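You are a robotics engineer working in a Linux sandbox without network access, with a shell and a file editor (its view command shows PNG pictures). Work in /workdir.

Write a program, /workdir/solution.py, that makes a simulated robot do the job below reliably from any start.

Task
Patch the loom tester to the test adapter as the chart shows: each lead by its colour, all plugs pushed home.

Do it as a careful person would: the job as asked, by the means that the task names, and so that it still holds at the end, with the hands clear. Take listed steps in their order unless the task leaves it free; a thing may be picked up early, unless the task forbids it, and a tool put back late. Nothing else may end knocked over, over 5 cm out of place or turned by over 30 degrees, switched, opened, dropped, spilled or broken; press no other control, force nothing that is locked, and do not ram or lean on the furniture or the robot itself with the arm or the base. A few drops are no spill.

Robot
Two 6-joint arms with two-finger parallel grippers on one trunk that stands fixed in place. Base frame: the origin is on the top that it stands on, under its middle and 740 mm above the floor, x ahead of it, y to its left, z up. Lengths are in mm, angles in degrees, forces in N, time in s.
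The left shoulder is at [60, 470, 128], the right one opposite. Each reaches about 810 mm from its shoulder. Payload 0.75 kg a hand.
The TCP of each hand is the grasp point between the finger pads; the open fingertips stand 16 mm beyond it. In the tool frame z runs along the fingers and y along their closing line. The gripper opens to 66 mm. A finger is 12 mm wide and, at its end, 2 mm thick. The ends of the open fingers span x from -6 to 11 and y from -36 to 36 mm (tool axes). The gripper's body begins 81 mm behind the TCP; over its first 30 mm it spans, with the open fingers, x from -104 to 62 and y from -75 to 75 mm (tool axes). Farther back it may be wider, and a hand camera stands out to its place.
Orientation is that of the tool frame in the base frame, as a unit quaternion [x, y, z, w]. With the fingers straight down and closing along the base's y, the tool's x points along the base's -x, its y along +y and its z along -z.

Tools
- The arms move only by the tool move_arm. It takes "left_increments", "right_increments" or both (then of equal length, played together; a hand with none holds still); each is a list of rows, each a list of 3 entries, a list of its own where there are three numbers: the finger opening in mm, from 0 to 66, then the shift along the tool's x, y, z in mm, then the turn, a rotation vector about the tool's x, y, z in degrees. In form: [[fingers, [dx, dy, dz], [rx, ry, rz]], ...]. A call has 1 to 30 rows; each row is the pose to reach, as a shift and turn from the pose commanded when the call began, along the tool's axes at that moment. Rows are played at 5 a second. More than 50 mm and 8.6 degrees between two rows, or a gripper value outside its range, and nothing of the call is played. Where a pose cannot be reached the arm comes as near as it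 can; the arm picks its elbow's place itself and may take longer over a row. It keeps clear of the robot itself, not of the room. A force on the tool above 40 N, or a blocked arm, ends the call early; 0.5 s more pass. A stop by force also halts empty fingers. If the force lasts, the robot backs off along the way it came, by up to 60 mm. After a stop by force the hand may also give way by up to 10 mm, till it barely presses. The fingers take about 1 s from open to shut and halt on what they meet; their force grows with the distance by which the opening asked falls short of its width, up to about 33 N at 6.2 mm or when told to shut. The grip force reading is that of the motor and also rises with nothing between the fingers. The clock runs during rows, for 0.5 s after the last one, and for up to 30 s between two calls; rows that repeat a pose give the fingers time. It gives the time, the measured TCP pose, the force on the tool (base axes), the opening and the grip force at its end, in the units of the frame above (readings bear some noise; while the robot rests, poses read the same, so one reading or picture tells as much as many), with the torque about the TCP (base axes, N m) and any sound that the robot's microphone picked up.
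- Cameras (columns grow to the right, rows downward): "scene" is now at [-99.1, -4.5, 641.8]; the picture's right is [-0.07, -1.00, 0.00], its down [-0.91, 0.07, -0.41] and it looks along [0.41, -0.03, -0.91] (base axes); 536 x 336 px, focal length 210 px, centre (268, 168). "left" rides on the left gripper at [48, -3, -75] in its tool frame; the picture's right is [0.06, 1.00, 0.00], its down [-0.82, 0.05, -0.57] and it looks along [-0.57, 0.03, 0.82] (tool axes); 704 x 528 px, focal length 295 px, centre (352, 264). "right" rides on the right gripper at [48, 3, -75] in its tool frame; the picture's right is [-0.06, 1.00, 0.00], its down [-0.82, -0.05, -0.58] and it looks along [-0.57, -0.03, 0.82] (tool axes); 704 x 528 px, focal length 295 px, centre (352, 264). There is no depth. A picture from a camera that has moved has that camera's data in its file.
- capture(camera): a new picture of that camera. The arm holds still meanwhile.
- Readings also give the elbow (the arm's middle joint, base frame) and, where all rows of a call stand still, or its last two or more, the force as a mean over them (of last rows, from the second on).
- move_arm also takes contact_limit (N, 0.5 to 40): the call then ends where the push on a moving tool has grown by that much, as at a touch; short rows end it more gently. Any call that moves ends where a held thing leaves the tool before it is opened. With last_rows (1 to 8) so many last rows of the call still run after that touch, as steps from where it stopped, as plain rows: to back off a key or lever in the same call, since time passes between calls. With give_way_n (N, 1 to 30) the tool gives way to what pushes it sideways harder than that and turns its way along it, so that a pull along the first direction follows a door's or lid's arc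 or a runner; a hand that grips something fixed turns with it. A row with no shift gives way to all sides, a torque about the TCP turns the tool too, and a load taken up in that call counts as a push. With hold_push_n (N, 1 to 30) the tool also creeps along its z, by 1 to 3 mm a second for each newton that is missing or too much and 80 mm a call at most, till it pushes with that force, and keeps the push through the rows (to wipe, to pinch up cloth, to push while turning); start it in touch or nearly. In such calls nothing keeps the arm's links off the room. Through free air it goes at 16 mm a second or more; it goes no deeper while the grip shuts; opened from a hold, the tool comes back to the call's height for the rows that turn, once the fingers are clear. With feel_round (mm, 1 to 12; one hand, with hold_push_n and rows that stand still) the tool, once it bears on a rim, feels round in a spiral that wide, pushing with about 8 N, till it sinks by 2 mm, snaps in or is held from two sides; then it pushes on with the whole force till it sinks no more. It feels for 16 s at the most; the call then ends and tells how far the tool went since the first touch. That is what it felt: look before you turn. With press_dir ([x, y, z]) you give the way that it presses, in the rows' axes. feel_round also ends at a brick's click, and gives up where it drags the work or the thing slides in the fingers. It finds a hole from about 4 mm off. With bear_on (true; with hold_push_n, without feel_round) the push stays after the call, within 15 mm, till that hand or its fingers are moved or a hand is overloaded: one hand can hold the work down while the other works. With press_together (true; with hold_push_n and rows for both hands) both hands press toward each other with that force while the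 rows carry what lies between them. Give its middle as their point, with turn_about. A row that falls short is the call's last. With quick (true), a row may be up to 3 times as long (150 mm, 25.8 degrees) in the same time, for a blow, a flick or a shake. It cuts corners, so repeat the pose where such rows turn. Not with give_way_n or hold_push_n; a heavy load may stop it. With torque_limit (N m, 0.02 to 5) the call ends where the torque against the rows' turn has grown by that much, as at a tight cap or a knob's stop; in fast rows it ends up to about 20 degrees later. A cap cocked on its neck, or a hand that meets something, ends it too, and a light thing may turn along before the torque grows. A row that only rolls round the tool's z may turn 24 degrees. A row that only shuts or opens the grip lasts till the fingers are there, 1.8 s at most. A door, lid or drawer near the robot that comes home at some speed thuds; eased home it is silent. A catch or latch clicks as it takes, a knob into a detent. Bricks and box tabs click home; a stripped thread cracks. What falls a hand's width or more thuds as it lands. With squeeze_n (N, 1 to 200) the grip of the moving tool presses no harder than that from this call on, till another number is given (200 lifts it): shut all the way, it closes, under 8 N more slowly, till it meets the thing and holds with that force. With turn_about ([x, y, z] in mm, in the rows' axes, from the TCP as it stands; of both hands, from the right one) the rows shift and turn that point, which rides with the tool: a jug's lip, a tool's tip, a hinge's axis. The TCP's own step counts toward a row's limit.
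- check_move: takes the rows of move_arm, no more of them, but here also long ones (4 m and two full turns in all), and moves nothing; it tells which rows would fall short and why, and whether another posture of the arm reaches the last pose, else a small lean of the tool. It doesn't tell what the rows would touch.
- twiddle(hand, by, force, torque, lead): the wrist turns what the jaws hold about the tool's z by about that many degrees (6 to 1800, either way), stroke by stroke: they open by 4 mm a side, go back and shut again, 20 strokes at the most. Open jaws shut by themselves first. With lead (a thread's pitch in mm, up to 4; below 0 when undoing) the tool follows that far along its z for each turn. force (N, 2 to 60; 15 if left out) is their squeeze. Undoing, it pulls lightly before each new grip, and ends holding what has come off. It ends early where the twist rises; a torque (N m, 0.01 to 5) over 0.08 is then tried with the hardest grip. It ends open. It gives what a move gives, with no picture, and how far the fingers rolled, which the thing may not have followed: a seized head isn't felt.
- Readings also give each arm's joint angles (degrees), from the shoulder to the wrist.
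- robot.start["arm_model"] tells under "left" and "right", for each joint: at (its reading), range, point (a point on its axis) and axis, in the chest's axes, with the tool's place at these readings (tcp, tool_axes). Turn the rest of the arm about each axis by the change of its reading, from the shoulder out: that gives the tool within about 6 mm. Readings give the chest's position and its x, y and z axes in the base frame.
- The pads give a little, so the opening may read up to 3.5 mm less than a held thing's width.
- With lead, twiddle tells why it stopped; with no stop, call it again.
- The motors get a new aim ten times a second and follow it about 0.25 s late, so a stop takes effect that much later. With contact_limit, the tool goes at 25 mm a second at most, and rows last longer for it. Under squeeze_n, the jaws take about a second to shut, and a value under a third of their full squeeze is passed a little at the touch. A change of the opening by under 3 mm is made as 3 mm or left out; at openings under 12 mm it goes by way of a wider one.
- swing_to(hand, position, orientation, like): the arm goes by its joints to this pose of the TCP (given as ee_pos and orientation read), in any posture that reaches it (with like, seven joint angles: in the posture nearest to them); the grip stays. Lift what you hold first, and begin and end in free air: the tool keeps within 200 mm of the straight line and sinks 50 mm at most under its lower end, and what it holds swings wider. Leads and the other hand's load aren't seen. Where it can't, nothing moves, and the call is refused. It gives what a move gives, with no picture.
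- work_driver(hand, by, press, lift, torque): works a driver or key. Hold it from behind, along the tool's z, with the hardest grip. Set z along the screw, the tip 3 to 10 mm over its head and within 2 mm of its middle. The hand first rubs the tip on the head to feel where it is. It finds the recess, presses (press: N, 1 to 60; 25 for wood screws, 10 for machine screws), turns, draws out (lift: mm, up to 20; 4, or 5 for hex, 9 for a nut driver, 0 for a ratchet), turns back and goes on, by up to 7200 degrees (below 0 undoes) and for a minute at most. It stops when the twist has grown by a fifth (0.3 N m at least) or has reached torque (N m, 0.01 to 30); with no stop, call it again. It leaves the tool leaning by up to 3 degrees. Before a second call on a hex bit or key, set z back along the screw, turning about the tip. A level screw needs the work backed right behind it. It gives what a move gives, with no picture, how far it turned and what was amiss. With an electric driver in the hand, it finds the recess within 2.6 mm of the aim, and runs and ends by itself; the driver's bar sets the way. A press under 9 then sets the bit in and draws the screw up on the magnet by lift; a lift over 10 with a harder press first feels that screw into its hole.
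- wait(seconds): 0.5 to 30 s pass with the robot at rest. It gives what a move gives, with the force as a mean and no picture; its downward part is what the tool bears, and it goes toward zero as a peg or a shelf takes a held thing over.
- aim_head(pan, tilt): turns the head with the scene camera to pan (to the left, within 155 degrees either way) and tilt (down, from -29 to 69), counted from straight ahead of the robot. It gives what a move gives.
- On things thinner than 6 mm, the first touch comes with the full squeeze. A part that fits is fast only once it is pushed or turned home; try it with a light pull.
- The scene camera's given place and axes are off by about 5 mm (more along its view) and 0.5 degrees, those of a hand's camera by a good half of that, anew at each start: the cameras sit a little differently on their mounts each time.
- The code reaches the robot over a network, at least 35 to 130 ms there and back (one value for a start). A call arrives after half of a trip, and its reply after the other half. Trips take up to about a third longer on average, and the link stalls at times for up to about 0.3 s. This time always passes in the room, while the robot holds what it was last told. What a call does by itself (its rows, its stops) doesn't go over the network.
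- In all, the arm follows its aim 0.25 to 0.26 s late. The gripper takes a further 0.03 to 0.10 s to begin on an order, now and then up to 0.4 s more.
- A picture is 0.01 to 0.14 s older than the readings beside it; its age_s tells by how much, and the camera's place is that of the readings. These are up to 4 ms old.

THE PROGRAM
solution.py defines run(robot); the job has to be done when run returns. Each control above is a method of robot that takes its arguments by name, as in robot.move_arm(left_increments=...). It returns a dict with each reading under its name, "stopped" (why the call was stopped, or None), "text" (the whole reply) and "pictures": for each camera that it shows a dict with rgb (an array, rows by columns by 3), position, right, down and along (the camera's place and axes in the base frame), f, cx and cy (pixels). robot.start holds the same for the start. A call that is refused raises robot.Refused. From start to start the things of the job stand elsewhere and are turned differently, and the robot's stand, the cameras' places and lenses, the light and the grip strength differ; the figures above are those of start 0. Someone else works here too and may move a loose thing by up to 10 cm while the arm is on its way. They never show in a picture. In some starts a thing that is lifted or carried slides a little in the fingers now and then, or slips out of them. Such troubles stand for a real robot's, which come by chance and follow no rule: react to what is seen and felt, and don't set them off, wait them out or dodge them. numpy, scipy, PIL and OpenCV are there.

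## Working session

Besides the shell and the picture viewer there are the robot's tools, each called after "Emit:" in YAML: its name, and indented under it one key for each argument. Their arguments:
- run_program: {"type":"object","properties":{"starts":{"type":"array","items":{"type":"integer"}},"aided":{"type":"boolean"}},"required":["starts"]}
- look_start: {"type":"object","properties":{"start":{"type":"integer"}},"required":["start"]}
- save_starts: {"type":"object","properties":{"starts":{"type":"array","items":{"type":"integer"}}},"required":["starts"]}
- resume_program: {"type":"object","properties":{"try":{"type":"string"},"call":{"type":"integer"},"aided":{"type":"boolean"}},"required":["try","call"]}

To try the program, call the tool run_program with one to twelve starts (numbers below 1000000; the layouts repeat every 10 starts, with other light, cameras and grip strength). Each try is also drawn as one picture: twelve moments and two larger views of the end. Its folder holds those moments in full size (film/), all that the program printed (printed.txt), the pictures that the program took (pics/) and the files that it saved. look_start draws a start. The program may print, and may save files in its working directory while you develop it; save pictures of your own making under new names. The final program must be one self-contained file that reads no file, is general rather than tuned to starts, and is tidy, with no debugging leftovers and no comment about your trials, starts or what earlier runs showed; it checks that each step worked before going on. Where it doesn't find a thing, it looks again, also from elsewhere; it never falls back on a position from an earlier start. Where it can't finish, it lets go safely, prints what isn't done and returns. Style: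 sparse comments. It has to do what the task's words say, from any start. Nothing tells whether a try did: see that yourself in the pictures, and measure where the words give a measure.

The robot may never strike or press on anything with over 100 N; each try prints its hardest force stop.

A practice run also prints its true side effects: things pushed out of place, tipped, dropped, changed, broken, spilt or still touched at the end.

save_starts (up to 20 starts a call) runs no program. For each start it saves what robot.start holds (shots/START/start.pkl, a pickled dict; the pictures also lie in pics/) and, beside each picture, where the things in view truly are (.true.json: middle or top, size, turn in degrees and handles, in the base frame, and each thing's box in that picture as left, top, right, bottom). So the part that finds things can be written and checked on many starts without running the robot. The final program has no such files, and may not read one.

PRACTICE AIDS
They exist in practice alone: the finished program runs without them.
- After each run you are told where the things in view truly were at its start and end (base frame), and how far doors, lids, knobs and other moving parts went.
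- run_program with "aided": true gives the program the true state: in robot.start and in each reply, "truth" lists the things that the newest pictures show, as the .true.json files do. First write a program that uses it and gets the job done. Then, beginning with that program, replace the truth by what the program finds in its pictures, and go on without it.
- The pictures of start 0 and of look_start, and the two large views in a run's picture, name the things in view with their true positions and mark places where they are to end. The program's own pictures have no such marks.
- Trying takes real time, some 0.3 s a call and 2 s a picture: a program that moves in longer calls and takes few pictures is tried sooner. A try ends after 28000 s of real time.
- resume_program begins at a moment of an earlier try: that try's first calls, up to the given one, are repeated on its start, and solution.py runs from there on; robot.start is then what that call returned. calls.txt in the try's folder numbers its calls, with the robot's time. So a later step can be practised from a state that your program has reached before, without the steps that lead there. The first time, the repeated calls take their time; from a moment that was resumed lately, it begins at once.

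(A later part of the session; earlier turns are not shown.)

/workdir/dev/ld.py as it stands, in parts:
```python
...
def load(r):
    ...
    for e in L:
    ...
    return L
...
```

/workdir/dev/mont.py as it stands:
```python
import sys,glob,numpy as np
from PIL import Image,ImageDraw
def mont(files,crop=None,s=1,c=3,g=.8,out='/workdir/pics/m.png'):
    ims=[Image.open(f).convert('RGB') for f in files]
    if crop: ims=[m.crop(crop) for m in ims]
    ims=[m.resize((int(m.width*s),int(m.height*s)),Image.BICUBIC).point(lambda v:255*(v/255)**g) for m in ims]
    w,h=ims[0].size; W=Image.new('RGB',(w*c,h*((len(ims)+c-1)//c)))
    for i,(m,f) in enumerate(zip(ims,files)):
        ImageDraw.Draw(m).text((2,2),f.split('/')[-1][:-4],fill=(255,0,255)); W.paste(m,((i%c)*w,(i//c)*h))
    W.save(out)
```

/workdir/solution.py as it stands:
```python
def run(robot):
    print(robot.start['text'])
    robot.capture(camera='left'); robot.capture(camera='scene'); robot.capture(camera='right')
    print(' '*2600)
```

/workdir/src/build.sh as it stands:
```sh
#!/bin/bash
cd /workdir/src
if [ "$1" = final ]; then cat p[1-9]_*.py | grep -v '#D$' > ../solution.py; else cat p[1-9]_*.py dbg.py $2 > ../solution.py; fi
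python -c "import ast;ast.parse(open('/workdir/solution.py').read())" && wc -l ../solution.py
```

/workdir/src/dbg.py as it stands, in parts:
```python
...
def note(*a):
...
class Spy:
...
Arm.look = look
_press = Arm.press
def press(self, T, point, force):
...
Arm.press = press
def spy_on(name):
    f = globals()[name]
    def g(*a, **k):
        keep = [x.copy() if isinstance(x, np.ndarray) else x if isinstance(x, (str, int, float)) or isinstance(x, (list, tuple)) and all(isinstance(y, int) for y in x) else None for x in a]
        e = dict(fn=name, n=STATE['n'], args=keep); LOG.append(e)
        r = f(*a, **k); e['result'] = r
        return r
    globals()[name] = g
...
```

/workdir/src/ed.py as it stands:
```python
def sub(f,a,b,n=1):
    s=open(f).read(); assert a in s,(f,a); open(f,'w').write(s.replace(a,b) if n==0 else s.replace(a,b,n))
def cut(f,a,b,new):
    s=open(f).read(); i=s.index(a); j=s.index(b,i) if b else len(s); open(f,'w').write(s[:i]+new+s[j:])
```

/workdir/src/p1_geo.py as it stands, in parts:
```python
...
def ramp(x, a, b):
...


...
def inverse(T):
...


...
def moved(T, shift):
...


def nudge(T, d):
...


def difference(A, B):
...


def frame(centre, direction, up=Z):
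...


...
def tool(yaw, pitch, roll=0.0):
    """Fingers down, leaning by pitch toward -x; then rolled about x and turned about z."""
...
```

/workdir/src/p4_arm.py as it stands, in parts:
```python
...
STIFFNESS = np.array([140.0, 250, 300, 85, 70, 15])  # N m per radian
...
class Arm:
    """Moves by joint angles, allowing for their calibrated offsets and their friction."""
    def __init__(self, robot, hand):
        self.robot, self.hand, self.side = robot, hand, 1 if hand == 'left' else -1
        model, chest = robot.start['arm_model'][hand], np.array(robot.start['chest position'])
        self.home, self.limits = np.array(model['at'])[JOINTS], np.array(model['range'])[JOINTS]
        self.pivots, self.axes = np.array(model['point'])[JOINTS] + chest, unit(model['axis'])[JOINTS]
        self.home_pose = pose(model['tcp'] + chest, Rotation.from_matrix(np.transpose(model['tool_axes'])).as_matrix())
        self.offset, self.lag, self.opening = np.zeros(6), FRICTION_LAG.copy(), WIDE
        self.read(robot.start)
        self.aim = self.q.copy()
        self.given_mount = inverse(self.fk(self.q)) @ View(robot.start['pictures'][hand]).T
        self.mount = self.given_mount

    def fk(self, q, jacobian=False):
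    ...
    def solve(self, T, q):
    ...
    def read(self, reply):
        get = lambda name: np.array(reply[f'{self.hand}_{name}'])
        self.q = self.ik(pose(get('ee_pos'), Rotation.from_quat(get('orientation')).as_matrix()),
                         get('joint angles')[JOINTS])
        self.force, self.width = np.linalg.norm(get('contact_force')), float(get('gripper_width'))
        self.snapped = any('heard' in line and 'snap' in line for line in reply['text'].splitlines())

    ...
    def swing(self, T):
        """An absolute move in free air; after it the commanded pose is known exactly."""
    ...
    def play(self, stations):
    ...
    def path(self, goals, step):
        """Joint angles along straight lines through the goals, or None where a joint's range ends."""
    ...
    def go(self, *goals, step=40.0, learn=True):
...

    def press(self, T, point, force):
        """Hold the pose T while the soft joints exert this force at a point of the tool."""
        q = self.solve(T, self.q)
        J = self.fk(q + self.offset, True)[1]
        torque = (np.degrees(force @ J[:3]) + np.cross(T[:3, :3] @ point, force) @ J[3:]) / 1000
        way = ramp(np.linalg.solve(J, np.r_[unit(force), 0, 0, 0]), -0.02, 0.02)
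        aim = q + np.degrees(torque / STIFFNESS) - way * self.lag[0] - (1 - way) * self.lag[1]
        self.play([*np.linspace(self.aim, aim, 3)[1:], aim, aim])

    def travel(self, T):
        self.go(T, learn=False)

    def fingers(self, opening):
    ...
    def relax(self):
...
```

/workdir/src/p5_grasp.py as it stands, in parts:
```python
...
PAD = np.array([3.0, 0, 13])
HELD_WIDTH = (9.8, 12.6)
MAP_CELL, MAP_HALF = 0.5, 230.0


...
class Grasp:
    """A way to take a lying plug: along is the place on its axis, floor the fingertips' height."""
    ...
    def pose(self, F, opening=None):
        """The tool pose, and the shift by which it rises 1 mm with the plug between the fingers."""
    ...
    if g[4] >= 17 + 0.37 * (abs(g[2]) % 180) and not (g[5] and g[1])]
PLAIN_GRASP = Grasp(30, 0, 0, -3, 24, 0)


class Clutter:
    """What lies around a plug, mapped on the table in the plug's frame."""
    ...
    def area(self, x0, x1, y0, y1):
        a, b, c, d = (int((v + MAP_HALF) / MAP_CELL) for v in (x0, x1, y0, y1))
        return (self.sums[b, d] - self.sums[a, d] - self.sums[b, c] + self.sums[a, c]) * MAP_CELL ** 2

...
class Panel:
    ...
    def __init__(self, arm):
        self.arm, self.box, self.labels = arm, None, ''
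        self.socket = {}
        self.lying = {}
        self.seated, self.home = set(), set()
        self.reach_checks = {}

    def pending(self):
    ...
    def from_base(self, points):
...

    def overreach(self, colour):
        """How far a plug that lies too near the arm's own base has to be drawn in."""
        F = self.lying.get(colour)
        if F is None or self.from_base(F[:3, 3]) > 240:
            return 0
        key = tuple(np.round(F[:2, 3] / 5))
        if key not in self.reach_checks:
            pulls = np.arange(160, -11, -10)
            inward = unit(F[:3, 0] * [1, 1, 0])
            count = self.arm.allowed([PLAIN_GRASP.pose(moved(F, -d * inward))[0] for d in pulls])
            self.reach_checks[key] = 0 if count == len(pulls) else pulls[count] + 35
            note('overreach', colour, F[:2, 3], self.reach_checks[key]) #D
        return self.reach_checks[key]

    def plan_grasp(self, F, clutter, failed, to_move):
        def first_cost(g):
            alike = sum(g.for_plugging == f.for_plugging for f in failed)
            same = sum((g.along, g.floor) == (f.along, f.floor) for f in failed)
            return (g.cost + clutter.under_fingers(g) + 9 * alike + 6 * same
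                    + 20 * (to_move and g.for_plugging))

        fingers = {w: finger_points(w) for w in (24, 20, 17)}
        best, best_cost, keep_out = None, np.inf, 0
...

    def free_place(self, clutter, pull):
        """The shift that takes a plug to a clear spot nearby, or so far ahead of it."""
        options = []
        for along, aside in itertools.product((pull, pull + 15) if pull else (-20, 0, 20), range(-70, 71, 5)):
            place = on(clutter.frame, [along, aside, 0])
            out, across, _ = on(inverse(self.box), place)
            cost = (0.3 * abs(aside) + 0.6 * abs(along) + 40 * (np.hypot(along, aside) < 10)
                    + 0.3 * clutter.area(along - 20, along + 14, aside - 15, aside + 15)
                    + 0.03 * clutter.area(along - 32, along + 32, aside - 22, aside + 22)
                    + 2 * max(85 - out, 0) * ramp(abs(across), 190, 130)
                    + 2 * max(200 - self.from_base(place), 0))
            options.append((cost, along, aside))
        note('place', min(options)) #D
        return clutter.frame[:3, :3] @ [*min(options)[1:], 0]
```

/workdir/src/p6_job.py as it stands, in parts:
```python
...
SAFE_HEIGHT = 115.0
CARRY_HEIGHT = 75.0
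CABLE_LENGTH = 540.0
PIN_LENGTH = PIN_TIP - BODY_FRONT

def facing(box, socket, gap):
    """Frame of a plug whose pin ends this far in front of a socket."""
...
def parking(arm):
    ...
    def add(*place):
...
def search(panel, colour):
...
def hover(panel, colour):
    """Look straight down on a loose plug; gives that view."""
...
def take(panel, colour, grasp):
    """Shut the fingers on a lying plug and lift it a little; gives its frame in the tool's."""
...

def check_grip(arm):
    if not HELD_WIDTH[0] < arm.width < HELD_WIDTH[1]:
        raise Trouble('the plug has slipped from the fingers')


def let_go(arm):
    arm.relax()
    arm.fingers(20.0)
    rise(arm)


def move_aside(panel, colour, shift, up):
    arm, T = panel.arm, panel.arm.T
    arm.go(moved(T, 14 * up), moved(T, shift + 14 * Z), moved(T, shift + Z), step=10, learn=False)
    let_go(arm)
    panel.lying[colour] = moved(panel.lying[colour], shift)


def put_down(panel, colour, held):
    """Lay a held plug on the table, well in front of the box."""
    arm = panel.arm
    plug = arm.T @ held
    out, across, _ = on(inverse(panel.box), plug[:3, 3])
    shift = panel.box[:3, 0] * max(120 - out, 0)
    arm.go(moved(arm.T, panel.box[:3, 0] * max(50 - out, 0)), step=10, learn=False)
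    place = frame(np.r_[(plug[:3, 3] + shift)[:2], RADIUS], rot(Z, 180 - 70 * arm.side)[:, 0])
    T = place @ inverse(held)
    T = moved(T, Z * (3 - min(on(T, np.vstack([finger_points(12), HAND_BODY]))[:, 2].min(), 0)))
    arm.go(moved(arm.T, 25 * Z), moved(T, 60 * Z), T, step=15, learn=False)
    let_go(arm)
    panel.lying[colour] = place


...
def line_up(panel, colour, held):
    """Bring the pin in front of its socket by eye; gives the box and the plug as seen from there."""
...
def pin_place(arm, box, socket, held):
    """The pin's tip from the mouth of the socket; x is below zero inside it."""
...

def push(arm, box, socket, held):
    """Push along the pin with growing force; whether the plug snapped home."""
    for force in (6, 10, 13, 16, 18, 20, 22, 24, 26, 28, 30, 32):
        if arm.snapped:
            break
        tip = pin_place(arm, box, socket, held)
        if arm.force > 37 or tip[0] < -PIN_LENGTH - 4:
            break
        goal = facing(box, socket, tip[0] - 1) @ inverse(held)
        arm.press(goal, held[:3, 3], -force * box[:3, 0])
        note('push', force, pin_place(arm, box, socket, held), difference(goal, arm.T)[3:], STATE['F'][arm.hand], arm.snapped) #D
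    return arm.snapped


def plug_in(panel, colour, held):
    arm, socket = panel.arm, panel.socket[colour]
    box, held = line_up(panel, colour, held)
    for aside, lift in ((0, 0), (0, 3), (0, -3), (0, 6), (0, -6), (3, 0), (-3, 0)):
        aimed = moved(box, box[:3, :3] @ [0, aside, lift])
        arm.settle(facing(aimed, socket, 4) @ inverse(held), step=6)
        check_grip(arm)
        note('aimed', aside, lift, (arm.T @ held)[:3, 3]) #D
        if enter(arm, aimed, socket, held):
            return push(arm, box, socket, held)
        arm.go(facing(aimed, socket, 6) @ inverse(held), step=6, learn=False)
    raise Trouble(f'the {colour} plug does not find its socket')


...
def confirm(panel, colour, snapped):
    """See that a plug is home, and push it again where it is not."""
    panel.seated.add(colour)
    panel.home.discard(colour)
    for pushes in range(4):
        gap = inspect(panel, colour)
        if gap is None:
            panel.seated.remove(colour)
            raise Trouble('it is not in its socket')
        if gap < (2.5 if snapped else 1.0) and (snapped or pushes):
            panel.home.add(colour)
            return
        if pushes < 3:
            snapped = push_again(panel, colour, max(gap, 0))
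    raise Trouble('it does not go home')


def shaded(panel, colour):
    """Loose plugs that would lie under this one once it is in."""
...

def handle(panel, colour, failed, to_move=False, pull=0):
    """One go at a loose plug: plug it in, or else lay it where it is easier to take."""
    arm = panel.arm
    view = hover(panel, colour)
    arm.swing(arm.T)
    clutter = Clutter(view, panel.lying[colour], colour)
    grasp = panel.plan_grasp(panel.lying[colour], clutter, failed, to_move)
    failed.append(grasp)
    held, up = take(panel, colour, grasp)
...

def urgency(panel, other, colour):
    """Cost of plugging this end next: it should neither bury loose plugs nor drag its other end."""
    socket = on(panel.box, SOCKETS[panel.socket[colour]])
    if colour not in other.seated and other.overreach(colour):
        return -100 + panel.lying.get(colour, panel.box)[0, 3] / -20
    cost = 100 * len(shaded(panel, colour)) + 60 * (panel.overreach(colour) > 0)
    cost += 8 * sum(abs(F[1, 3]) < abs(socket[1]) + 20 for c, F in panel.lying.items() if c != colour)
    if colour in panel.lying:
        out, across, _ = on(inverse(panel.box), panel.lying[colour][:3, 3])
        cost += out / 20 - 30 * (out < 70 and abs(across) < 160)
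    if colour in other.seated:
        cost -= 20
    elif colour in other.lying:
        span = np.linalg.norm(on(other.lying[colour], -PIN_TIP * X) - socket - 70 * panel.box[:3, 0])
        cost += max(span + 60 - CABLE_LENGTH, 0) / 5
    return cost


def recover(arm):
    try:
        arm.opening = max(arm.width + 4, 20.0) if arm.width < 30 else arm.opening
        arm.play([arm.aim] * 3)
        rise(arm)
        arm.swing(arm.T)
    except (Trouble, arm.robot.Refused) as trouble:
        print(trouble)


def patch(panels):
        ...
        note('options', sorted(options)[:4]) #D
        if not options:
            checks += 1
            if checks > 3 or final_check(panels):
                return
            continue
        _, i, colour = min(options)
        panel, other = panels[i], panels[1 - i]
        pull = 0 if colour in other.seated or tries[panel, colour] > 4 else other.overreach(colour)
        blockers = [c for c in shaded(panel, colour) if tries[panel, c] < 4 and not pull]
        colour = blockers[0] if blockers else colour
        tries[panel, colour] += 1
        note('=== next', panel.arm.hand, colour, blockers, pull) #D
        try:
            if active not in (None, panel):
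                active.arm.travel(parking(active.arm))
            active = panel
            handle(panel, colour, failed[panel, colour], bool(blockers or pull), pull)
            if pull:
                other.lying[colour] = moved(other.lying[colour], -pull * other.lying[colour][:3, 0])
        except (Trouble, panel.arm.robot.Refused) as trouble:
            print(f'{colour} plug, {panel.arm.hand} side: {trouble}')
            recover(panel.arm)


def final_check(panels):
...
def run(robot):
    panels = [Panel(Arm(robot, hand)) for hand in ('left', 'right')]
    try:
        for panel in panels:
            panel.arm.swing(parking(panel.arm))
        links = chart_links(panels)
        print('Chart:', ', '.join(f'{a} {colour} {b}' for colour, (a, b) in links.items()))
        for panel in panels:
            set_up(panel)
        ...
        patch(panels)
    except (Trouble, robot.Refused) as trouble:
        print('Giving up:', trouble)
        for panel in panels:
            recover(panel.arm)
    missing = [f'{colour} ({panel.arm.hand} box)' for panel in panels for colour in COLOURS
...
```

View /workdir/pics/m.png

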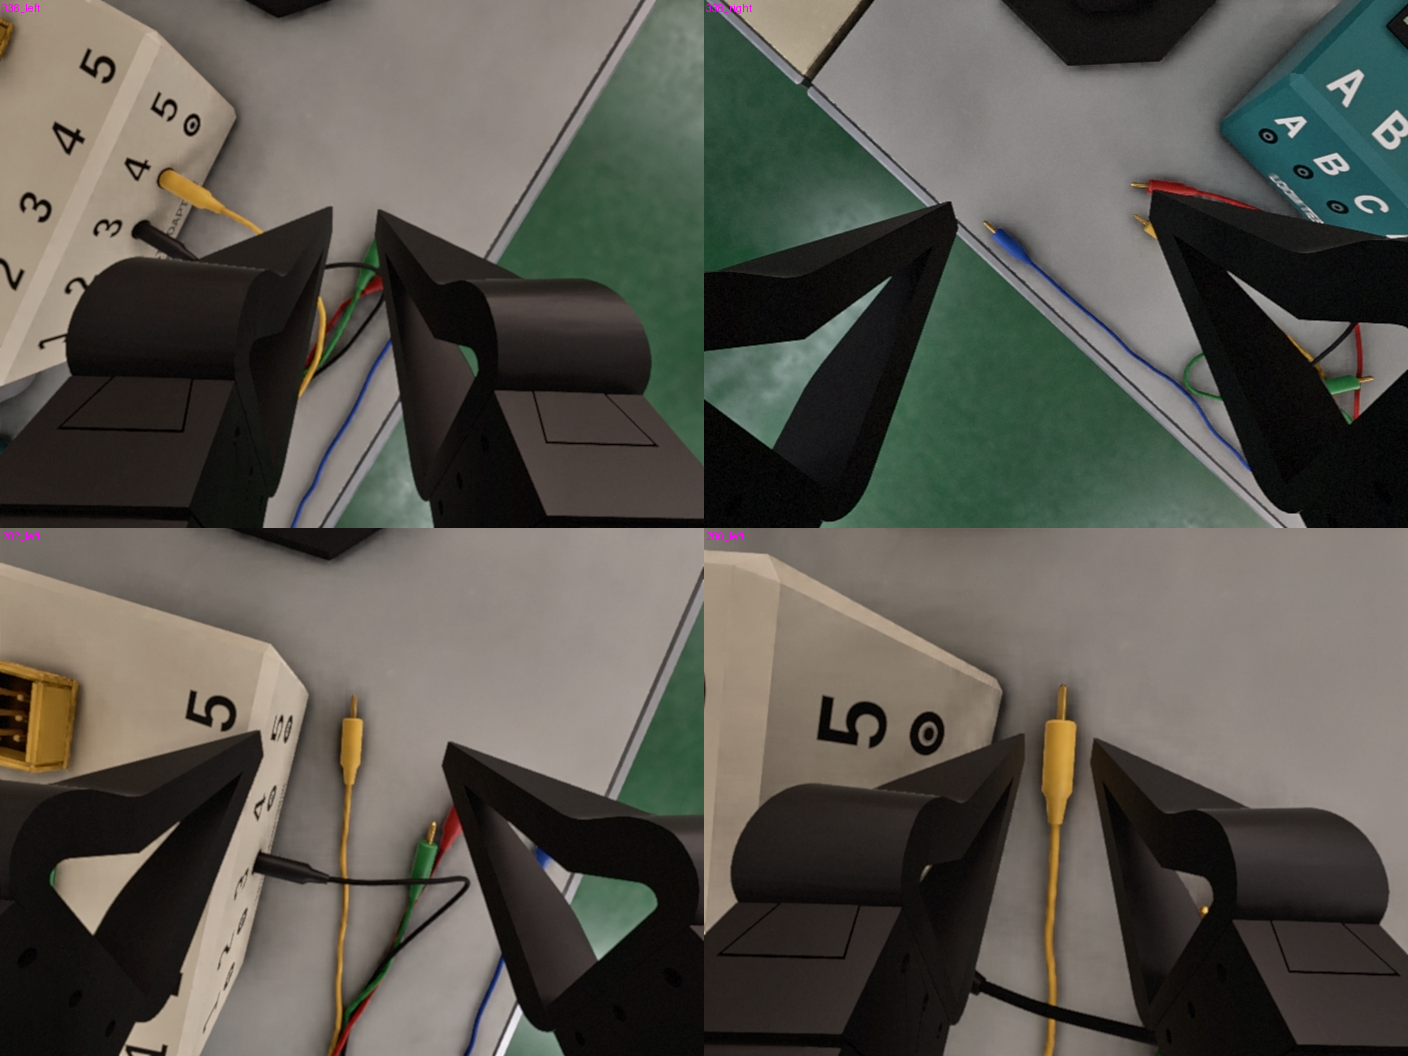

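```bash
cd /workdir && cat > src/x2.py <<'E'
def run(robot):
    robot=Spy(robot); r=robot.capture(camera='left'); s=dict(robot.start); s['pictures']=r['pictures']; robot.start=s
    print(s['text']); print('arm_model' in s)
    robot.capture(camera='scene')
    arm=Arm(robot,'left'); arm.opening=20.
    A=arm.T; d=difference(A,parking(arm))
    for f in (.2,.4,.55,.7,.85,1):
        try: arm.travel(nudge(A,d*f))
        except Trouble as t: print(t)
        print(f,arm.T[:3,3],STATE['F']['left'],arm.width); robot.capture(camera='left')
    robot.capture(camera='scene')
    print(' '*2600)
E
src/build.sh x x2.py
```

```text
1430 ../solution.py
```

Emit:
resume_program:
  try: "012_start0"
  call: 297
  aided: true

```text
start 0: the program ran to its end; ended at 383 s after 15 calls; force stops 1, the hardest at 40 N; side effects: none; picture: runs/018_start0/film.png
truly, at the start (base frame, mm): red patch lead middle [161.0, -136.0, 2.0]; red plug middle [208.0, -428.0, 7.0], turned 179.0 degrees; yellow patch lead middle [137.0, -54.0, 3.0]; yellow plug middle [129.0, -352.0, 6.0], turned -2.0 degrees; yellow plug middle [148.0, 245.0, 6.0], turned 178.0 degrees; green patch lead middle [187.0, -85.0, 4.0]; green plug middle [161.0, -382.0, 6.0], turned -9.0 degrees; green plug middle [207.0, 213.0, 7.0], turned 161.0 degrees; blue patch lead middle [313.0, -60.0, 2.0]; blue plug middle [320.0, -359.0, 7.0], turned 0.0 degrees; blue plug middle [306.0, 239.0, 7.0], turned -178.0 degrees; black patch lead middle [206.0, 58.0, 2.0]; black plug middle [248.0, -238.0, 7.0], turned -170.0 degrees; black plug middle [163.0, 354.0, 7.0], turned 8.0 degrees
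truly, at the end (base frame, mm): red patch lead middle [223.0, -46.0, 5.0]; red plug middle [192.0, -336.0, 7.0], turned 5.0 degrees; red plug middle [286.0, 238.0, 7.0], turned 159.0 degrees; yellow patch lead middle [226.0, 5.0, 9.0]; yellow plug middle [215.0, -287.0, 7.0], turned 176.0 degrees; yellow plug middle [123.0, 220.0, 45.0], turned -88.0 degrees; green patch lead middle [264.0, -28.0, 7.0]; green plug middle [213.0, -59.0, 13.0], turned -113.0 degrees; green plug middle [257.0, 223.0, 7.0], turned -170.0 degrees; blue patch lead middle [313.0, -60.0, 2.0]; blue plug middle [320.0, -359.0, 7.0], turned 1.0 degrees; blue plug middle [306.0, 239.0, 7.0], turned -179.0 degrees; black patch lead middle [235.0, 77.0, 19.0]; black plug middle [123.0, -100.0, 45.0], turned 90.0 degrees; black plug middle [123.0, 180.0, 46.0], turned -95.0 degrees
```

```bash
cd /workdir && grep -v '^ *$' runs/018_start0/printed.txt | cut -c1-200 | grep -v '^right'; python -c "
import sys; sys.path.insert(0,'dev')
from mont import *
import glob
a=sorted(glob.glob('runs/018_start0/pics/*_left.png'),key=lambda f:int(f.split('/')[-1].split('_')[0]))
print(a[-8:])
mont(a[-7:-1],None,.7,3)"
```

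```text
time_s: 375.9
left_ee_pos: [263.3, 170.3, 110.6]
left_orientation: [0.632, 0.726, 0.182, -0.201]
left_contact_force: [-1.5, -3.1, -9.9]
left_torque: [-0.41, -0.02, 0.02]
left_gripper_width: 19.0
left_gripper_force: 0.0
left_joint angles: [61.9, 23.4, 0.0, 85.7, -11.2, 100.4, -19.4]
left_elbow: [142.1, 317.0, 380.0]
left joints allow a turn about the tool's z of: [150.0, -190.0]
chest position: [0.2, -0.0, 128.0]
chest axes: [[1.0, 0.0, 0.0], [0.0, 1.0, 0.0], [0.0, 0.0, 1.0]]
head pan, tilt: [-4.2, 65.9]
stops so far: 1, the hardest at 40 N
True
0.2 [269.3 202.9 144.3] [ 5.8 -9.9 -2.3] 19.8
0.4 [273.7 235.3 161.3] [  9.  -12.5  -0.9] 19.8
0.55 [274.5 258.4 174.5] [  8.  -10.8   0. ] 19.8
0.7 [275.9 282.9 188.6] [  9.7 -10.7   0.7] 19.8
0.85 [278.  307.4 200.9] [ 9.5 -9.2  1.1] 19.8
1 [280.9 332.2 214. ] [10.5 -7.7  0.2] 19.8
['runs/018_start0/pics/335_left.png', 'runs/018_start0/pics/338_left.png', 'runs/018_start0/pics/340_left.png', 'runs/018_start0/pics/342_left.png', 'runs/018_start0/pics/344_left.png', 'runs/018_start0/pics/346_left.png', 'runs/018_start0/pics/348_left.png']
```

View /workdir/pics/m.png

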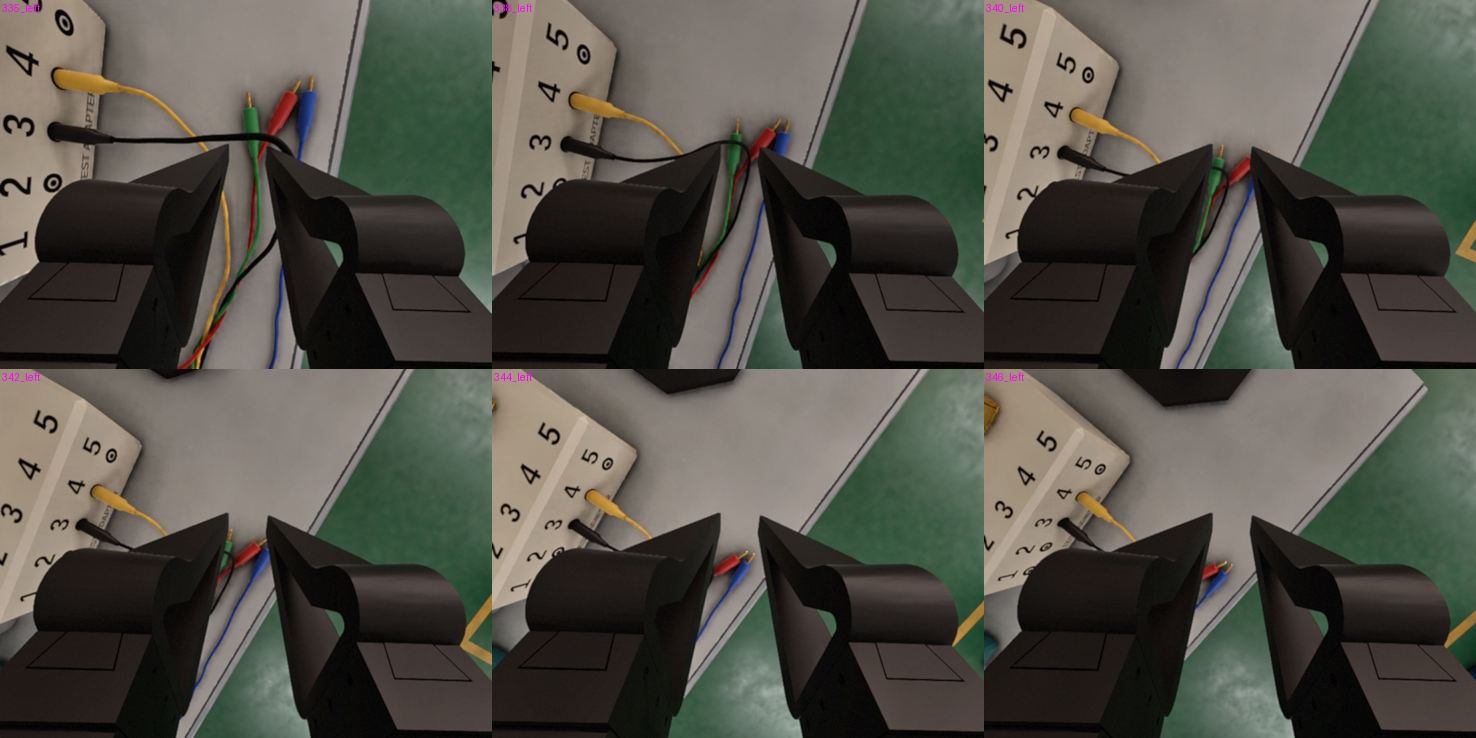

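```bash
cd /workdir/runs && for s in 0 1 2 4; do echo start $s; grep -E "inhand free|inhand wide" 012_start$s/printed.txt | cut -c1-90 | sed 's/inhand free//' | paste - - ; grep -E "aimed" 012_start$s/printed.txt | awk '{print $3,$4}' | sort | uniq -c; done; grep -vE "push |settle|enter|truth|inhand|rings|aimed|down|shut|near|heard|plugs|options" 012_start4/printed.txt | cut -c1-170 | grep -v '^ *$' | head -40
```

```text
start 0
[146#24]  (([0.8 0.1 0.4] [-0.  -1.6  0.1] 0.84))	[191#27]  (([ 0.5 -0.  -0.9] [-0.   1.2  0.2] 0.92))
[231#31]  (([ 1.3  0.2 -2. ] [-0.  -2.1  0.5] 0.89))	[264#35]  (([ 1.1 -0.   0.2] [-0.   0.1  0.4] 0.86))
[322#42]  (([ 0.4  0.1 -0.3] [-0.  -1.5  0.3] 0.74))	
      5 0 0
start 1
[81#19]  (([-0.4  0.2 -0.9] [ 0.  -0.5  0.7] 0.95))	[140#24]  (([ 0.5 -0.1  0.1] [-0.   0.1 -0.6] 0.95))
[172#28]  (([-1.   0.1 -1. ] [ 0.  -1.2  1.2] 0.87))	[204#33]  (([ 0.  -0.1 -0. ] [-0.   0.8 -0.1] 0.80))
[235#37]  (([-0.5  0.2 -0.6] [ 0.  -0.6  0.4] 0.92))	[267#41]  (([0.5 0.  0.4] [ 0.  -0.7  0.3] 0.84))
[299#45]  (([ 1.2 -0.   0.2] [-0.   0.3 -0.1] 0.92))	[335#48]  (([-0.1  0.2 -0.8] [-0.  -0.7 -0. ] 0.92))
[382#55]  (([ 0.7 -0.1  0.5] [ 0.  -1.8 -0.3] 0.91))	[414#58]  (([0.4 0.  0.3] [ 0.  -0.9  0.6] 0.88))
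[456#62]  (([-0.1  0.1 -1.1] [-0.  -1.5 -0. ] 0.88))	[483#66]  (([-0.3 -0.  -3.9] [-0.2 10.7  0.5] 0.76))
[483#66] inhand wide [-0.4 -0.  -2.2] [-0.2 11.8  0.5] 0.75	[485#67]  (([-0.2 -0.  -0.8] [-0.   0.3 -0.1] 0.85))
[568#73]  (([-0.4 -0.   0.3] [ 0.  -2.5  0.7] 0.91))	
      1 0 -3
     13 0 0
      1 0 3
start 2
[55#16]  (([ 1.6  0.2 -0.6] [ 0.  -0.6  1.3] 0.95))	[87#21]  (([ 0.4 -0.1 -1. ] [-0.  -1.4 -0.6] 0.79))
[139#25]  (([ 0.5 -0.1 -0.8] [ 0.   0.  -0.8] 0.89))	[172#29]  (([ 1.8  0.1 -1.4] [ 0.   0.4 -0.3] 0.86))
[205#33]  (([ 0.7  0.  -1.2] [-0.  -1.   0.3] 0.92))	[261#41]  (([ 1.8  0.1 -1.2] [-0.   0.4  0.3] 0.93))
[294#45]  (([-0.1  0.1 -1.4] [-0.   0.1  0.3] 0.95))	[355#53]  (([ 0.6 -0.  -1. ] [-0.  -0.1  0.1] 0.97))
[385#57]  (([ 2.5  0.1 -1.9] [-0.   0.   0.2] 0.88))	[418#61]  (([ 0.3 -0.  -0.5] [-0.  -0.1 -0.2] 0.92))
     10 0 0
start 4
[56#16]  (([ 1.3 -0.  -0.1] [ 0.   0.5 -0. ] 0.91))	
      1 0 0
Chart: A red 2, B yellow 4, C green 1, D blue 5, E black 3
[16#5] calib [  0.   -0.2   0.    2.5   0.3  -1.3  -6.2   0.9   2.5   0.3   0.    0.1 104.5 176.9  -0.9] 1 (4 4 5 3 4) 0.26 [1.5 1.5 1.7 1.9] [ 0.7 -0.3 -0.2  0.3 -0.  -0
[21#7] calib [ -0.   -0.2   0.1   2.4   0.4  -1.4  -6.1   1.    2.7   0.3  -0.1   0.1 104.  178.1  -0.8] 3 (6 5 6 5 4) 0.31 [1.6 1.8 1.8 1.8] [ 0.1 -0.3 -0.6  0.2  0.3 -0
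[21#7] labels 12345 0.92
[32#12] calib [   0.    -0.1   -0.4    4.    -0.6   -2.4   -0.9   -1.9    1.6   -0.2   -0.1    0.2  107.4 -176.4    1.2] 2 (5 4 3 2 3) 0.22 [1.7 2.4 5.  5. ] [-0.1 -0.2  
[34#13] calib [   0.    -0.1   -0.3    4.    -0.6   -2.5   -0.9   -1.8    1.6   -0.2   -0.1    0.2  107.1 -176.5    1.3] 3 (6 5 4 2 3) 0.24 [2.2 2.7 5.  5. ] [-0.3 -0.2  
[34#13] labels ABCDE 0.95
[36#13] overreach red [ 227.9 -442.5] 0
[37#13] overreach yellow [150.7 365.8] 0
[38#13] overreach green [ 174.6 -345.1] 0
[39#13] overreach black [ 224.9 -352.3] 0
[39#13] === next left black () 0
[42#14] grasp {pitch:30 roll:29 skew:0 along:1 opening:24 floor:0 for_plugging:True cost:5.55} 7.42 17.26 1.88
[71#17] seat black [-0.3  0.2 -0.5] 0.99 0.91
[72#17] overreach yellow [153.9 345.7] 195
[72#17] === next right yellow () 195
[76#18] grasp {pitch:0 roll:0 skew:0 along:-3 opening:24 floor:3.50 for_plugging:False cost:25.00} 42.75 6.50 3.95
Traceback (most recent call last):
  File "solution.py", line 1407, in run
    try: _run(Spy(robot))
         ~~~~^^^^^^^^^^^^
  File "solution.py", line 1347, in run
    patch(panels)
    ~~~~~^^^^^^^^
  File "solution.py", line 1309, in patch
    handle(panel, colour, failed[panel, colour], bool(blockers or pull), pull)
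    ~~~~~~^^^^^^^^^^^^^^^^^^^^^^^^^^^^^^^^^^^^^^^^^^^^^^^^^^^^^^^^^^^^^^^^^^^^
  File "solution.py", line 1232, in handle
    move_aside(panel, colour, panel.free_place(clutter, pull), up)
                              ~~~~~~~~~~~~~~~~^^^^^^^^^^^^^^^
  File "solution.py", line 853, in free_place
    + 0.03 * clutter.area(along - 32, along + 32, aside - 22, aside + 22)
             ~~~~~~~~~~~~^^^^^^^^^^^^^^^^^^^^^^^^^^^^^^^^^^^^^^^^^^^^^^^^
  File "solution.py", line 759, in area
    return (self.sums[b, d] - self.sums[a, d] - self.sums[b, c] + self.sums[a, c]) * MAP_CELL ** 2
            ~~~~~~~~~^^^^^^
IndexError: index 944 is out of bounds for axis 0 with size 921
Traceback (most recent call last):
  File "solution.py", line 1407, in run
    try: _run(Spy(robot))
```

```bash
cd /workdir/src && python - <<'E'
from ed import *
f='p4_arm.py'
cut(f,'    def press(self, T, point, force):','    def travel(','''    def press(self, goals, point, force):
        """Pass through these poses while the soft joints exert a force at a point of the tool."""
        aims, before = [], self.q
        for T in goals:
            q = self.solve(T, before)
            J = self.fk(q + self.offset, True)[1]
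            torque = (np.degrees(force @ J[:3]) + np.cross(T[:3, :3] @ point, force) @ J[3:]) / 1000
            way = ramp(q - before, -0.03, 0.03)
            aims += 2 * [q + np.degrees(torque / STIFFNESS) - way * self.lag[0] - (1 - way) * self.lag[1]]
            before = q
        self.play([(self.aim + aims[0]) / 2, *aims, aims[-1]])

''')
sub(f,"        self.snapped = any('heard' in line and 'snap' in line for line in reply['text'].splitlines())","        self.snapped |= bool(re.search('heard.*snap', reply['text']))")
sub(f,"        self.read(robot.start)\n","        self.snapped = False\n        self.read(robot.start)\n")

f='p5_grasp.py'
sub(f,"PLAIN_GRASP = Grasp(30, 0, 0, -3, 24, 0)\n","")
sub(f,"a, b, c, d = (int((v + MAP_HALF) / MAP_CELL) for v in (x0, x1, y0, y1))","a, b, c, d = (int((min(max(v, -MAP_HALF), MAP_HALF) + MAP_HALF) / MAP_CELL) for v in (x0, x1, y0, y1))")
sub(f,"        self.reach_checks = {}\n","")
cut(f,'    def overreach(self, colour):','    def plan_grasp(','''    def overreach(self, colour):
        """How far a plug that lies too near the arm's own base has to be drawn in by its lead."""
        F = self.lying.get(colour)
        if F is None or self.from_base(F[:3, 3]) > 185:
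            return 0
        excess = abs(F[1, 3]) - 335
        return excess + 15 if excess > 5 else 0

''')
cut(f,'    def free_place(self',None,'''    def free_place(self, clutter, pull, anchor):
        """The shift that takes a plug to a clear spot nearby, or so far ahead of it, within its lead's reach."""
        options = []
        for along, aside in itertools.product((pull, pull + 15) if pull else range(-40, 61, 20), range(-90, 91, 5)):
            place = on(clutter.frame, [along, aside, 0])
            out, across, _ = on(inverse(self.box), place)
            cost = (0.2 * abs(aside) + 0.4 * abs(along) + 40 * (np.hypot(along, aside) < 10)
                    + 0.3 * clutter.area(along - 20, along + 14, aside - 15, aside + 15)
                    + 0.03 * clutter.area(along - 32, along + 32, aside - 22, aside + 22)
                    + 2 * max(85 - out, 0) * ramp(abs(across), 190, 130) + 2 * max(out - 185, 0)
                    + 2 * max(200 - self.from_base(place), 0))
            if anchor is not None:
                cost += 2 * max(np.linalg.norm(place - anchor) + 30 - CABLE_LENGTH, 0)
            options.append((cost, along, aside))
        note('place', min(options)) #D
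        return clutter.frame[:3, :3] @ [*min(options)[1:], 0]


''')
sub(f,"HELD_WIDTH = (9.8, 12.6)\n","HELD_WIDTH = (9.8, 12.6)\nCABLE_LENGTH = 540.0\n")

f='p6_job.py'
sub(f,"CABLE_LENGTH = 540.0\n","")
cut(f,'def let_go(arm):','def move_aside(','''def let_go(arm, height):
    """Open, and draw the fingers back along themselves so that no lead stays hooked on them."""
    arm.relax()
    arm.fingers(20.0)
    T = moved(arm.T, 8 * Z)
    arm.go(T, moved(T, T[:3, 2] * (height - T[2, 3]) / T[2, 2]), step=20, learn=False)


''')
sub(f,"step=10, learn=False)\n    let_go(arm)","step=10, learn=False)\n    let_go(arm, CLEAR_HEIGHT)")
sub(f,"step=15, learn=False)\n    let_go(arm)","step=15, learn=False)\n    let_go(arm, CLEAR_HEIGHT)")
sub(f,"    let_go(arm)\n    return snapped","    let_go(arm, SAFE_HEIGHT)\n    return snapped")
sub(f,"    let_go(arm)\n    del panel","    let_go(arm, SAFE_HEIGHT)\n    del panel")
sub(f,"CARRY_HEIGHT = 75.0\n","CLEAR_HEIGHT = 170.0\nCARRY_HEIGHT = 75.0\n")
cut(f,'def push(arm,','def plug_in(','''def push(arm, box, socket, held):
    """Push along the pin with growing force, twisting it to and fro; whether the plug snapped home."""
    for force in (6, 10, 11, 12, 13, 15, 17, 19, 21):
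        gap = pin_place(arm, box, socket, held)[0]
        if arm.snapped or arm.force > 35 or gap < -PIN_LENGTH - 4:
            break
        goals = [facing(box, socket, gap - 1) @ pose(0, rot(X, twist)) @ inverse(held)
                 for twist in ((7, -7, 0) if force > 6 else (0,))]
        try:
            arm.press(goals, held[:3, 3], -force * box[:3, 0])
        except Stopped:
            break
        note('push', force, pin_place(arm, box, socket, held), difference(goals[-1], arm.T)[3:], STATE['F'][arm.hand], arm.snapped) #D
    return arm.snapped


''')
sub(f,"    box, held = line_up(panel, colour, held)\n","    box, held = line_up(panel, colour, held)\n    arm.snapped = False\n")
sub(f,"    check_grip(arm)\n    snapped = push(","    check_grip(arm)\n    arm.snapped = False\n    snapped = push(")
sub(f,"if gap < (2.5 if snapped else 1.0) and (snapped or pushes):","if snapped and gap < 2.5 or pushes and gap < 1.5:")
cut(f,'def handle(','def urgency(','''def carry(panel, colour, held, up, pull):
    """Lift a plug, draw its lead outward by pull, and bring it above its socket."""
    arm, outward = panel.arm, panel.box[:3, 0]
    lifted = moved(arm.T, up * (CARRY_HEIGHT - RADIUS))
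    out = on(inverse(panel.box), (lifted @ held)[:3, 3])[0]
    clear = moved(lifted, outward * max((110 if pull else 60) - out, 0))
    arm.go(lifted, clear, moved(clear, arm.side * pull * Y), step=15, learn=False)
    check_grip(arm)
    above = moved(facing(panel.box, panel.socket[colour], 30), (CARRY_HEIGHT - SOCKET_HEIGHT) * Z)
    arm.go(above @ inverse(held), step=25)
    check_grip(arm)


def handle(panel, other, colour, failed, to_move):
    """One go at a loose plug: plug it in, or else lay it where it is easier to take."""
    arm = panel.arm
    view = hover(panel, colour)
    arm.swing(arm.T)
    F = panel.lying[colour]
    clutter = Clutter(view, F, colour)
    grasp = panel.plan_grasp(F, clutter, failed, to_move)
    pull = min(other.overreach(colour), max(380 - abs(F[1, 3]), 0))
    failed.append(grasp)
    held, up = take(panel, colour, grasp)
    if pull:
        other.lying[colour] = moved(other.lying[colour], arm.side * pull * Y)
    if to_move or not grasp.for_plugging:
        anchor = on(other.box, SOCKETS[other.socket[colour]] + 70 * X) if colour in other.seated else None
        move_aside(panel, colour, panel.free_place(clutter, pull, anchor), up)
        failed.clear()
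        return
    failed.pop()
    try:
        carry(panel, colour, held, up, pull)
        snapped = plug_in(panel, colour, held)
    except Trouble:
        if HELD_WIDTH[0] < arm.width:
            put_down(panel, colour, held)
        else:
            del panel.lying[colour]
        raise
    del panel.lying[colour]
    panel.seated.add(colour)
    let_go(arm, SAFE_HEIGHT)
    confirm(panel, colour, snapped)


''')
sub(f,"    panel.seated.add(colour)\n    panel.home.discard","    panel.home.discard")
sub(f,"    if colour not in other.seated and other.overreach(colour):\n        return -100 + panel.lying.get(colour, panel.box)[0, 3] / -20\n    cost = 100 * len(shaded(panel, colour)) + 60 * (panel.overreach(colour) > 0)\n",
 "    cost = 100 * len(shaded(panel, colour))\n    if colour not in other.seated:\n        cost += 150 * (panel.overreach(colour) > 0)\n")
cut(f,"        pull = 0 if colour in other.seated","        colour = blockers[0]","        blockers = [c for c in shaded(panel, colour) if tries[panel, c] < 4]\n")
sub(f,"colour, blockers, pull) #D","colour, blockers, other.overreach(colour)) #D")
cut(f,"            handle(panel, colour, failed[","        except (Trouble","            handle(panel, other, colour, failed[panel, colour], bool(blockers))\n")
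sub(f,"except (Trouble, panel.arm.robot.Refused) as trouble:","except Exception as trouble:",0)
sub(f,"except (Trouble, robot.Refused) as trouble:","except Exception as trouble:")
sub(f,"except (Trouble, arm.robot.Refused) as trouble:","except Exception as trouble:")
sub(f,"            print(f'{colour} plug, {panel.arm.hand} side: {trouble}')\n            recover(panel.arm)\n","            print(f'{colour} plug, {panel.arm.hand} side: {trouble}')\n            isinstance(trouble, Trouble) or print(traceback.format_exc()) #D\n            recover(panel.arm)\n")
sub(f,"        print('Giving up:', trouble)\n","        print('Giving up:', trouble)\n        print(traceback.format_exc()) #D\n")
cut('dbg.py','_press = Arm.press','def spy_on','')
E
grep -n "def recover" -A12 p6_job.py; ./build.sh; python - <<'E'
import json,glob
for s in range(10):
    t=json.load(open(glob.glob(f'/workdir/shots/{s}/pics/*scene.true.json')[0]))
    t=t['things'] if isinstance(t,dict) else t
    print(s,' '.join(f"{x['name'][:3]}({x['centre'][0]:.0f},{x['centre'][1]:.0f})" for x in t if x['name'].endswith('plug')))
E
```

```text
432:def recover(arm):
433-    try:
434-        arm.opening = max(arm.width + 4, 20.0) if arm.width < 30 else arm.opening
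435-        arm.play([arm.aim] * 3)
436-        rise(arm)
437-        arm.swing(arm.T)
438-    except Exception as trouble:
439-        print(trouble)
440-
441-
442-def patch(panels):
443-    tries = {(p, c): 0 for p in panels for c in COLOURS}
444-    failed = {key: [] for key in tries}
1428 ../solution.py
0 red(208,-428) yel(129,-352) yel(148,245) gre(161,-382) gre(207,213) blu(320,-359) blu(306,239) bla(248,-238) bla(163,354)
1 red(291,-358) red(263,239) yel(173,346) gre(199,-441) gre(246,152) blu(314,-212) blu(315,386) bla(159,-320) bla(214,275)
2 red(243,-338) red(246,260) yel(112,343) gre(197,-345) gre(192,253) blu(310,-271) blu(309,327) bla(293,-372) bla(282,226)
3 red(248,-362) red(287,235) yel(155,256) gre(210,-415) blu(321,-273) blu(261,322) bla(198,420)
4 red(225,-449) red(271,148) yel(159,-228) yel(153,369) gre(174,-350) gre(206,240) blu(308,-232) blu(315,366) bla(223,-359) bla(138,232)
5 red(258,-384) red(300,204) gre(150,-345) gre(186,252) blu(292,-224) blu(274,371) bla(148,-241) bla(157,356)
6 red(260,-364) red(264,234) yel(141,-222) yel(156,371) gre(217,-402) blu(322,-291) blu(304,306) bla(288,-271) bla(271,327)
7 red(240,-358) red(264,239) gre(285,-366) gre(237,223) blu(312,-280) blu(293,317) bla(295,-177) bla(214,376)
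8 red(158,-370) yel(153,273) gre(224,-390) gre(179,205) blu(228,425) bla(164,-297) bla(196,300)
9 red(162,-379) red(211,150) yel(141,-318) gre(176,-271) gre(194,325) blu(287,-327) blu(285,271) bla(243,-249) bla(276,348)
```

Emit:
run_program:
  starts: [0,1,3,4]
  aided: true

```text
start 0: the program ran to its end; ended at 899 s after 668 calls; force stops 0; side effects: none; picture: runs/019_start0/film.png
truly, at the start (base frame, mm): red patch lead middle [161.0, -136.0, 2.0]; red plug middle [208.0, -428.0, 7.0], turned 179.0 degrees; yellow patch lead middle [137.0, -54.0, 3.0]; yellow plug middle [129.0, -352.0, 6.0], turned -2.0 degrees; yellow plug middle [148.0, 245.0, 6.0], turned 178.0 degrees; green patch lead middle [187.0, -85.0, 4.0]; green plug middle [161.0, -382.0, 6.0], turned -9.0 degrees; green plug middle [207.0, 213.0, 7.0], turned 161.0 degrees; blue patch lead middle [313.0, -60.0, 2.0]; blue plug middle [320.0, -359.0, 7.0], turned 0.0 degrees; blue plug middle [306.0, 239.0, 7.0], turned -178.0 degrees; black patch lead middle [206.0, 58.0, 2.0]; black plug middle [248.0, -238.0, 7.0], turned -170.0 degrees; black plug middle [163.0, 354.0, 7.0], turned 8.0 degrees
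truly, at the end (base frame, mm): red patch lead middle [229.0, -42.0, 18.0]; red plug middle [124.0, -260.0, 45.0], turned -91.0 degrees; red plug middle [123.0, 140.0, 45.0], turned -90.0 degrees; yellow patch lead middle [224.0, -6.0, 15.0]; yellow plug middle [124.0, -220.0, 45.0], turned 93.0 degrees; yellow plug middle [123.0, 220.0, 45.0], turned -89.0 degrees; green patch lead middle [232.0, -42.0, 22.0]; green plug middle [124.0, -180.0, 46.0], turned -91.0 degrees; green plug middle [124.0, 100.0, 45.0], turned 92.0 degrees; blue patch lead middle [244.0, 60.0, 19.0]; blue plug middle [124.0, -140.0, 45.0], turned -98.0 degrees; blue plug middle [123.0, 260.0, 45.0], turned 90.0 degrees; black patch lead middle [249.0, 35.0, 17.0]; black plug middle [123.0, -100.0, 45.0], turned -93.0 degrees; black plug middle [123.0, 180.0, 45.0], turned 89.0 degrees

start 1: the program ran to its end; ended at 574 s after 381 calls; force stops 0; side effects: none; picture: runs/019_start1/film.png
truly, at the start (base frame, mm): red patch lead middle [277.0, -59.0, 2.0]; red plug middle [291.0, -358.0, 7.0], turned 2.0 degrees; red plug middle [263.0, 239.0, 7.0], turned -175.0 degrees; yellow patch lead middle [150.0, 48.0, 3.0]; yellow plug middle [173.0, 346.0, 6.0], turned 175.0 degrees; green patch lead middle [206.0, -142.0, 3.0]; green plug middle [199.0, -441.0, 6.0], turned 179.0 degrees; green plug middle [246.0, 152.0, 6.0], turned -18.0 degrees; blue patch lead middle [315.0, 87.0, 2.0]; blue plug middle [314.0, -212.0, 7.0], turned -1.0 degrees; blue plug middle [315.0, 386.0, 7.0], turned -180.0 degrees; black patch lead middle [186.0, -22.0, 2.0]; black plug middle [159.0, -320.0, 7.0], turned -25.0 degrees; black plug middle [214.0, 275.0, 7.0],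 turned -7.0 degrees
truly, at the end (base frame, mm): red patch lead middle [243.0, -58.0, 21.0]; red plug middle [124.0, -260.0, 45.0], turned 91.0 degrees; red plug middle [123.0, 140.0, 45.0], turned 89.0 degrees; yellow patch lead middle [221.0, -13.0, 20.0]; yellow plug middle [123.0, -220.0, 45.0], turned -90.0 degrees; yellow plug middle [123.0, 220.0, 45.0], turned -90.0 degrees; green patch lead middle [236.0, -44.0, 16.0]; green plug middle [123.0, -180.0, 45.0], turned 90.0 degrees; green plug middle [123.0, 100.0, 45.0], turned 89.0 degrees; blue patch lead middle [243.0, 60.0, 21.0]; blue plug middle [123.0, -140.0, 45.0], turned 88.0 degrees; blue plug middle [124.0, 260.0, 45.0], turned 89.0 degrees; black patch lead middle [217.0, 12.0, 16.0]; black plug middle [123.0, -100.0, 45.0], turned -91.0 degrees; black plug middle [124.0, 180.0, 45.0], turned 90.0 degrees

start 3: the program ran to its end; ended at 642 s after 423 calls; force stops 0; side effects: none; picture: runs/019_start3/film.png
truly, at the start (base frame, mm): red patch lead middle [266.0, -63.0, 3.0]; red plug middle [248.0, -362.0, 6.0], turned 176.0 degrees; red plug middle [287.0, 235.0, 7.0], turned 1.0 degrees; yellow patch lead middle [142.0, -38.0, 4.0]; yellow plug middle [155.0, 256.0, 6.0], turned -176.0 degrees; green patch lead middle [191.0, -124.0, 3.0]; green plug middle [210.0, -415.0, 6.0], turned -168.0 degrees; blue patch lead middle [292.0, 24.0, 2.0]; blue plug middle [321.0, -273.0, 7.0], turned 5.0 degrees; blue plug middle [261.0, 322.0, 7.0], turned -175.0 degrees; black patch lead middle [175.0, 127.0, 3.0]; black plug middle [198.0, 420.0, 7.0], turned 4.0 degrees
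truly, at the end (base frame, mm): red patch lead middle [240.0, -58.0, 16.0]; red plug middle [124.0, -260.0, 45.0], turned 93.0 degrees; red plug middle [123.0, 140.0, 45.0], turned 89.0 degrees; yellow patch lead middle [229.0, 0.0, 20.0]; yellow plug middle [123.0, -220.0, 45.0], turned 90.0 degrees; yellow plug middle [124.0, 220.0, 45.0], turned 89.0 degrees; green patch lead middle [240.0, -17.0, 21.0]; green plug middle [123.0, -180.0, 45.0], turned 78.0 degrees; green plug middle [123.0, 100.0, 45.0], turned -89.0 degrees; blue patch lead middle [244.0, 53.0, 20.0]; blue plug middle [123.0, -140.0, 45.0], turned -91.0 degrees; blue plug middle [124.0, 260.0, 45.0], turned 96.0 degrees; black patch lead middle [248.0, 32.0, 20.0]; black plug middle [123.0, -100.0, 45.0], turned 91.0 degrees; black plug middle [123.0, 180.0, 45.0], turned -89.0 degrees

start 4: the program ran to its end; ended at 675 s after 460 calls; force stops 0; side effects: none; picture: runs/019_start4/film.png
truly, at the start (base frame, mm): red patch lead middle [248.0, -151.0, 2.0]; red plug middle [225.0, -449.0, 7.0], turned -4.0 degrees; red plug middle [271.0, 148.0, 7.0], turned -7.0 degrees; yellow patch lead middle [158.0, 70.0, 3.0]; yellow plug middle [159.0, -228.0, 6.0], turned 0.0 degrees; yellow plug middle [153.0, 369.0, 6.0], turned -178.0 degrees; green patch lead middle [185.0, -55.0, 4.0]; green plug middle [174.0, -350.0, 6.0], turned -177.0 degrees; green plug middle [206.0, 240.0, 6.0], turned 3.0 degrees; blue patch lead middle [311.0, 67.0, 2.0]; blue plug middle [308.0, -232.0, 7.0], turned -2.0 degrees; blue plug middle [315.0, 366.0, 7.0], turned 179.0 degrees; black patch lead middle [188.0, -62.0, 4.0]; black plug middle [223.0, -359.0, 6.0], turned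 -175.0 degrees; black plug middle [138.0, 232.0, 6.0], turned 9.0 degrees
truly, at the end (base frame, mm): red patch lead middle [242.0, -54.0, 19.0]; red plug middle [123.0, -260.0, 45.0], turned -91.0 degrees; red plug middle [123.0, 140.0, 45.0], turned 93.0 degrees; yellow patch lead middle [224.0, -1.0, 16.0]; yellow plug middle [124.0, -220.0, 45.0], turned -174.0 degrees; yellow plug middle [123.0, 220.0, 45.0], turned -90.0 degrees; green patch lead middle [257.0, -27.0, 15.0]; green plug middle [123.0, -180.0, 45.0], turned -152.0 degrees; green plug middle [123.0, 100.0, 45.0], turned -88.0 degrees; blue patch lead middle [242.0, 59.0, 22.0]; blue plug middle [123.0, -140.0, 45.0], turned 116.0 degrees; blue plug middle [124.0, 260.0, 45.0], turned 88.0 degrees; black patch lead middle [251.0, 5.0, 16.0]; black plug middle [124.0, -100.0, 45.0], turned 92.0 degrees; black plug middle [123.0, 180.0, 45.0], turned -89.0 degrees
```

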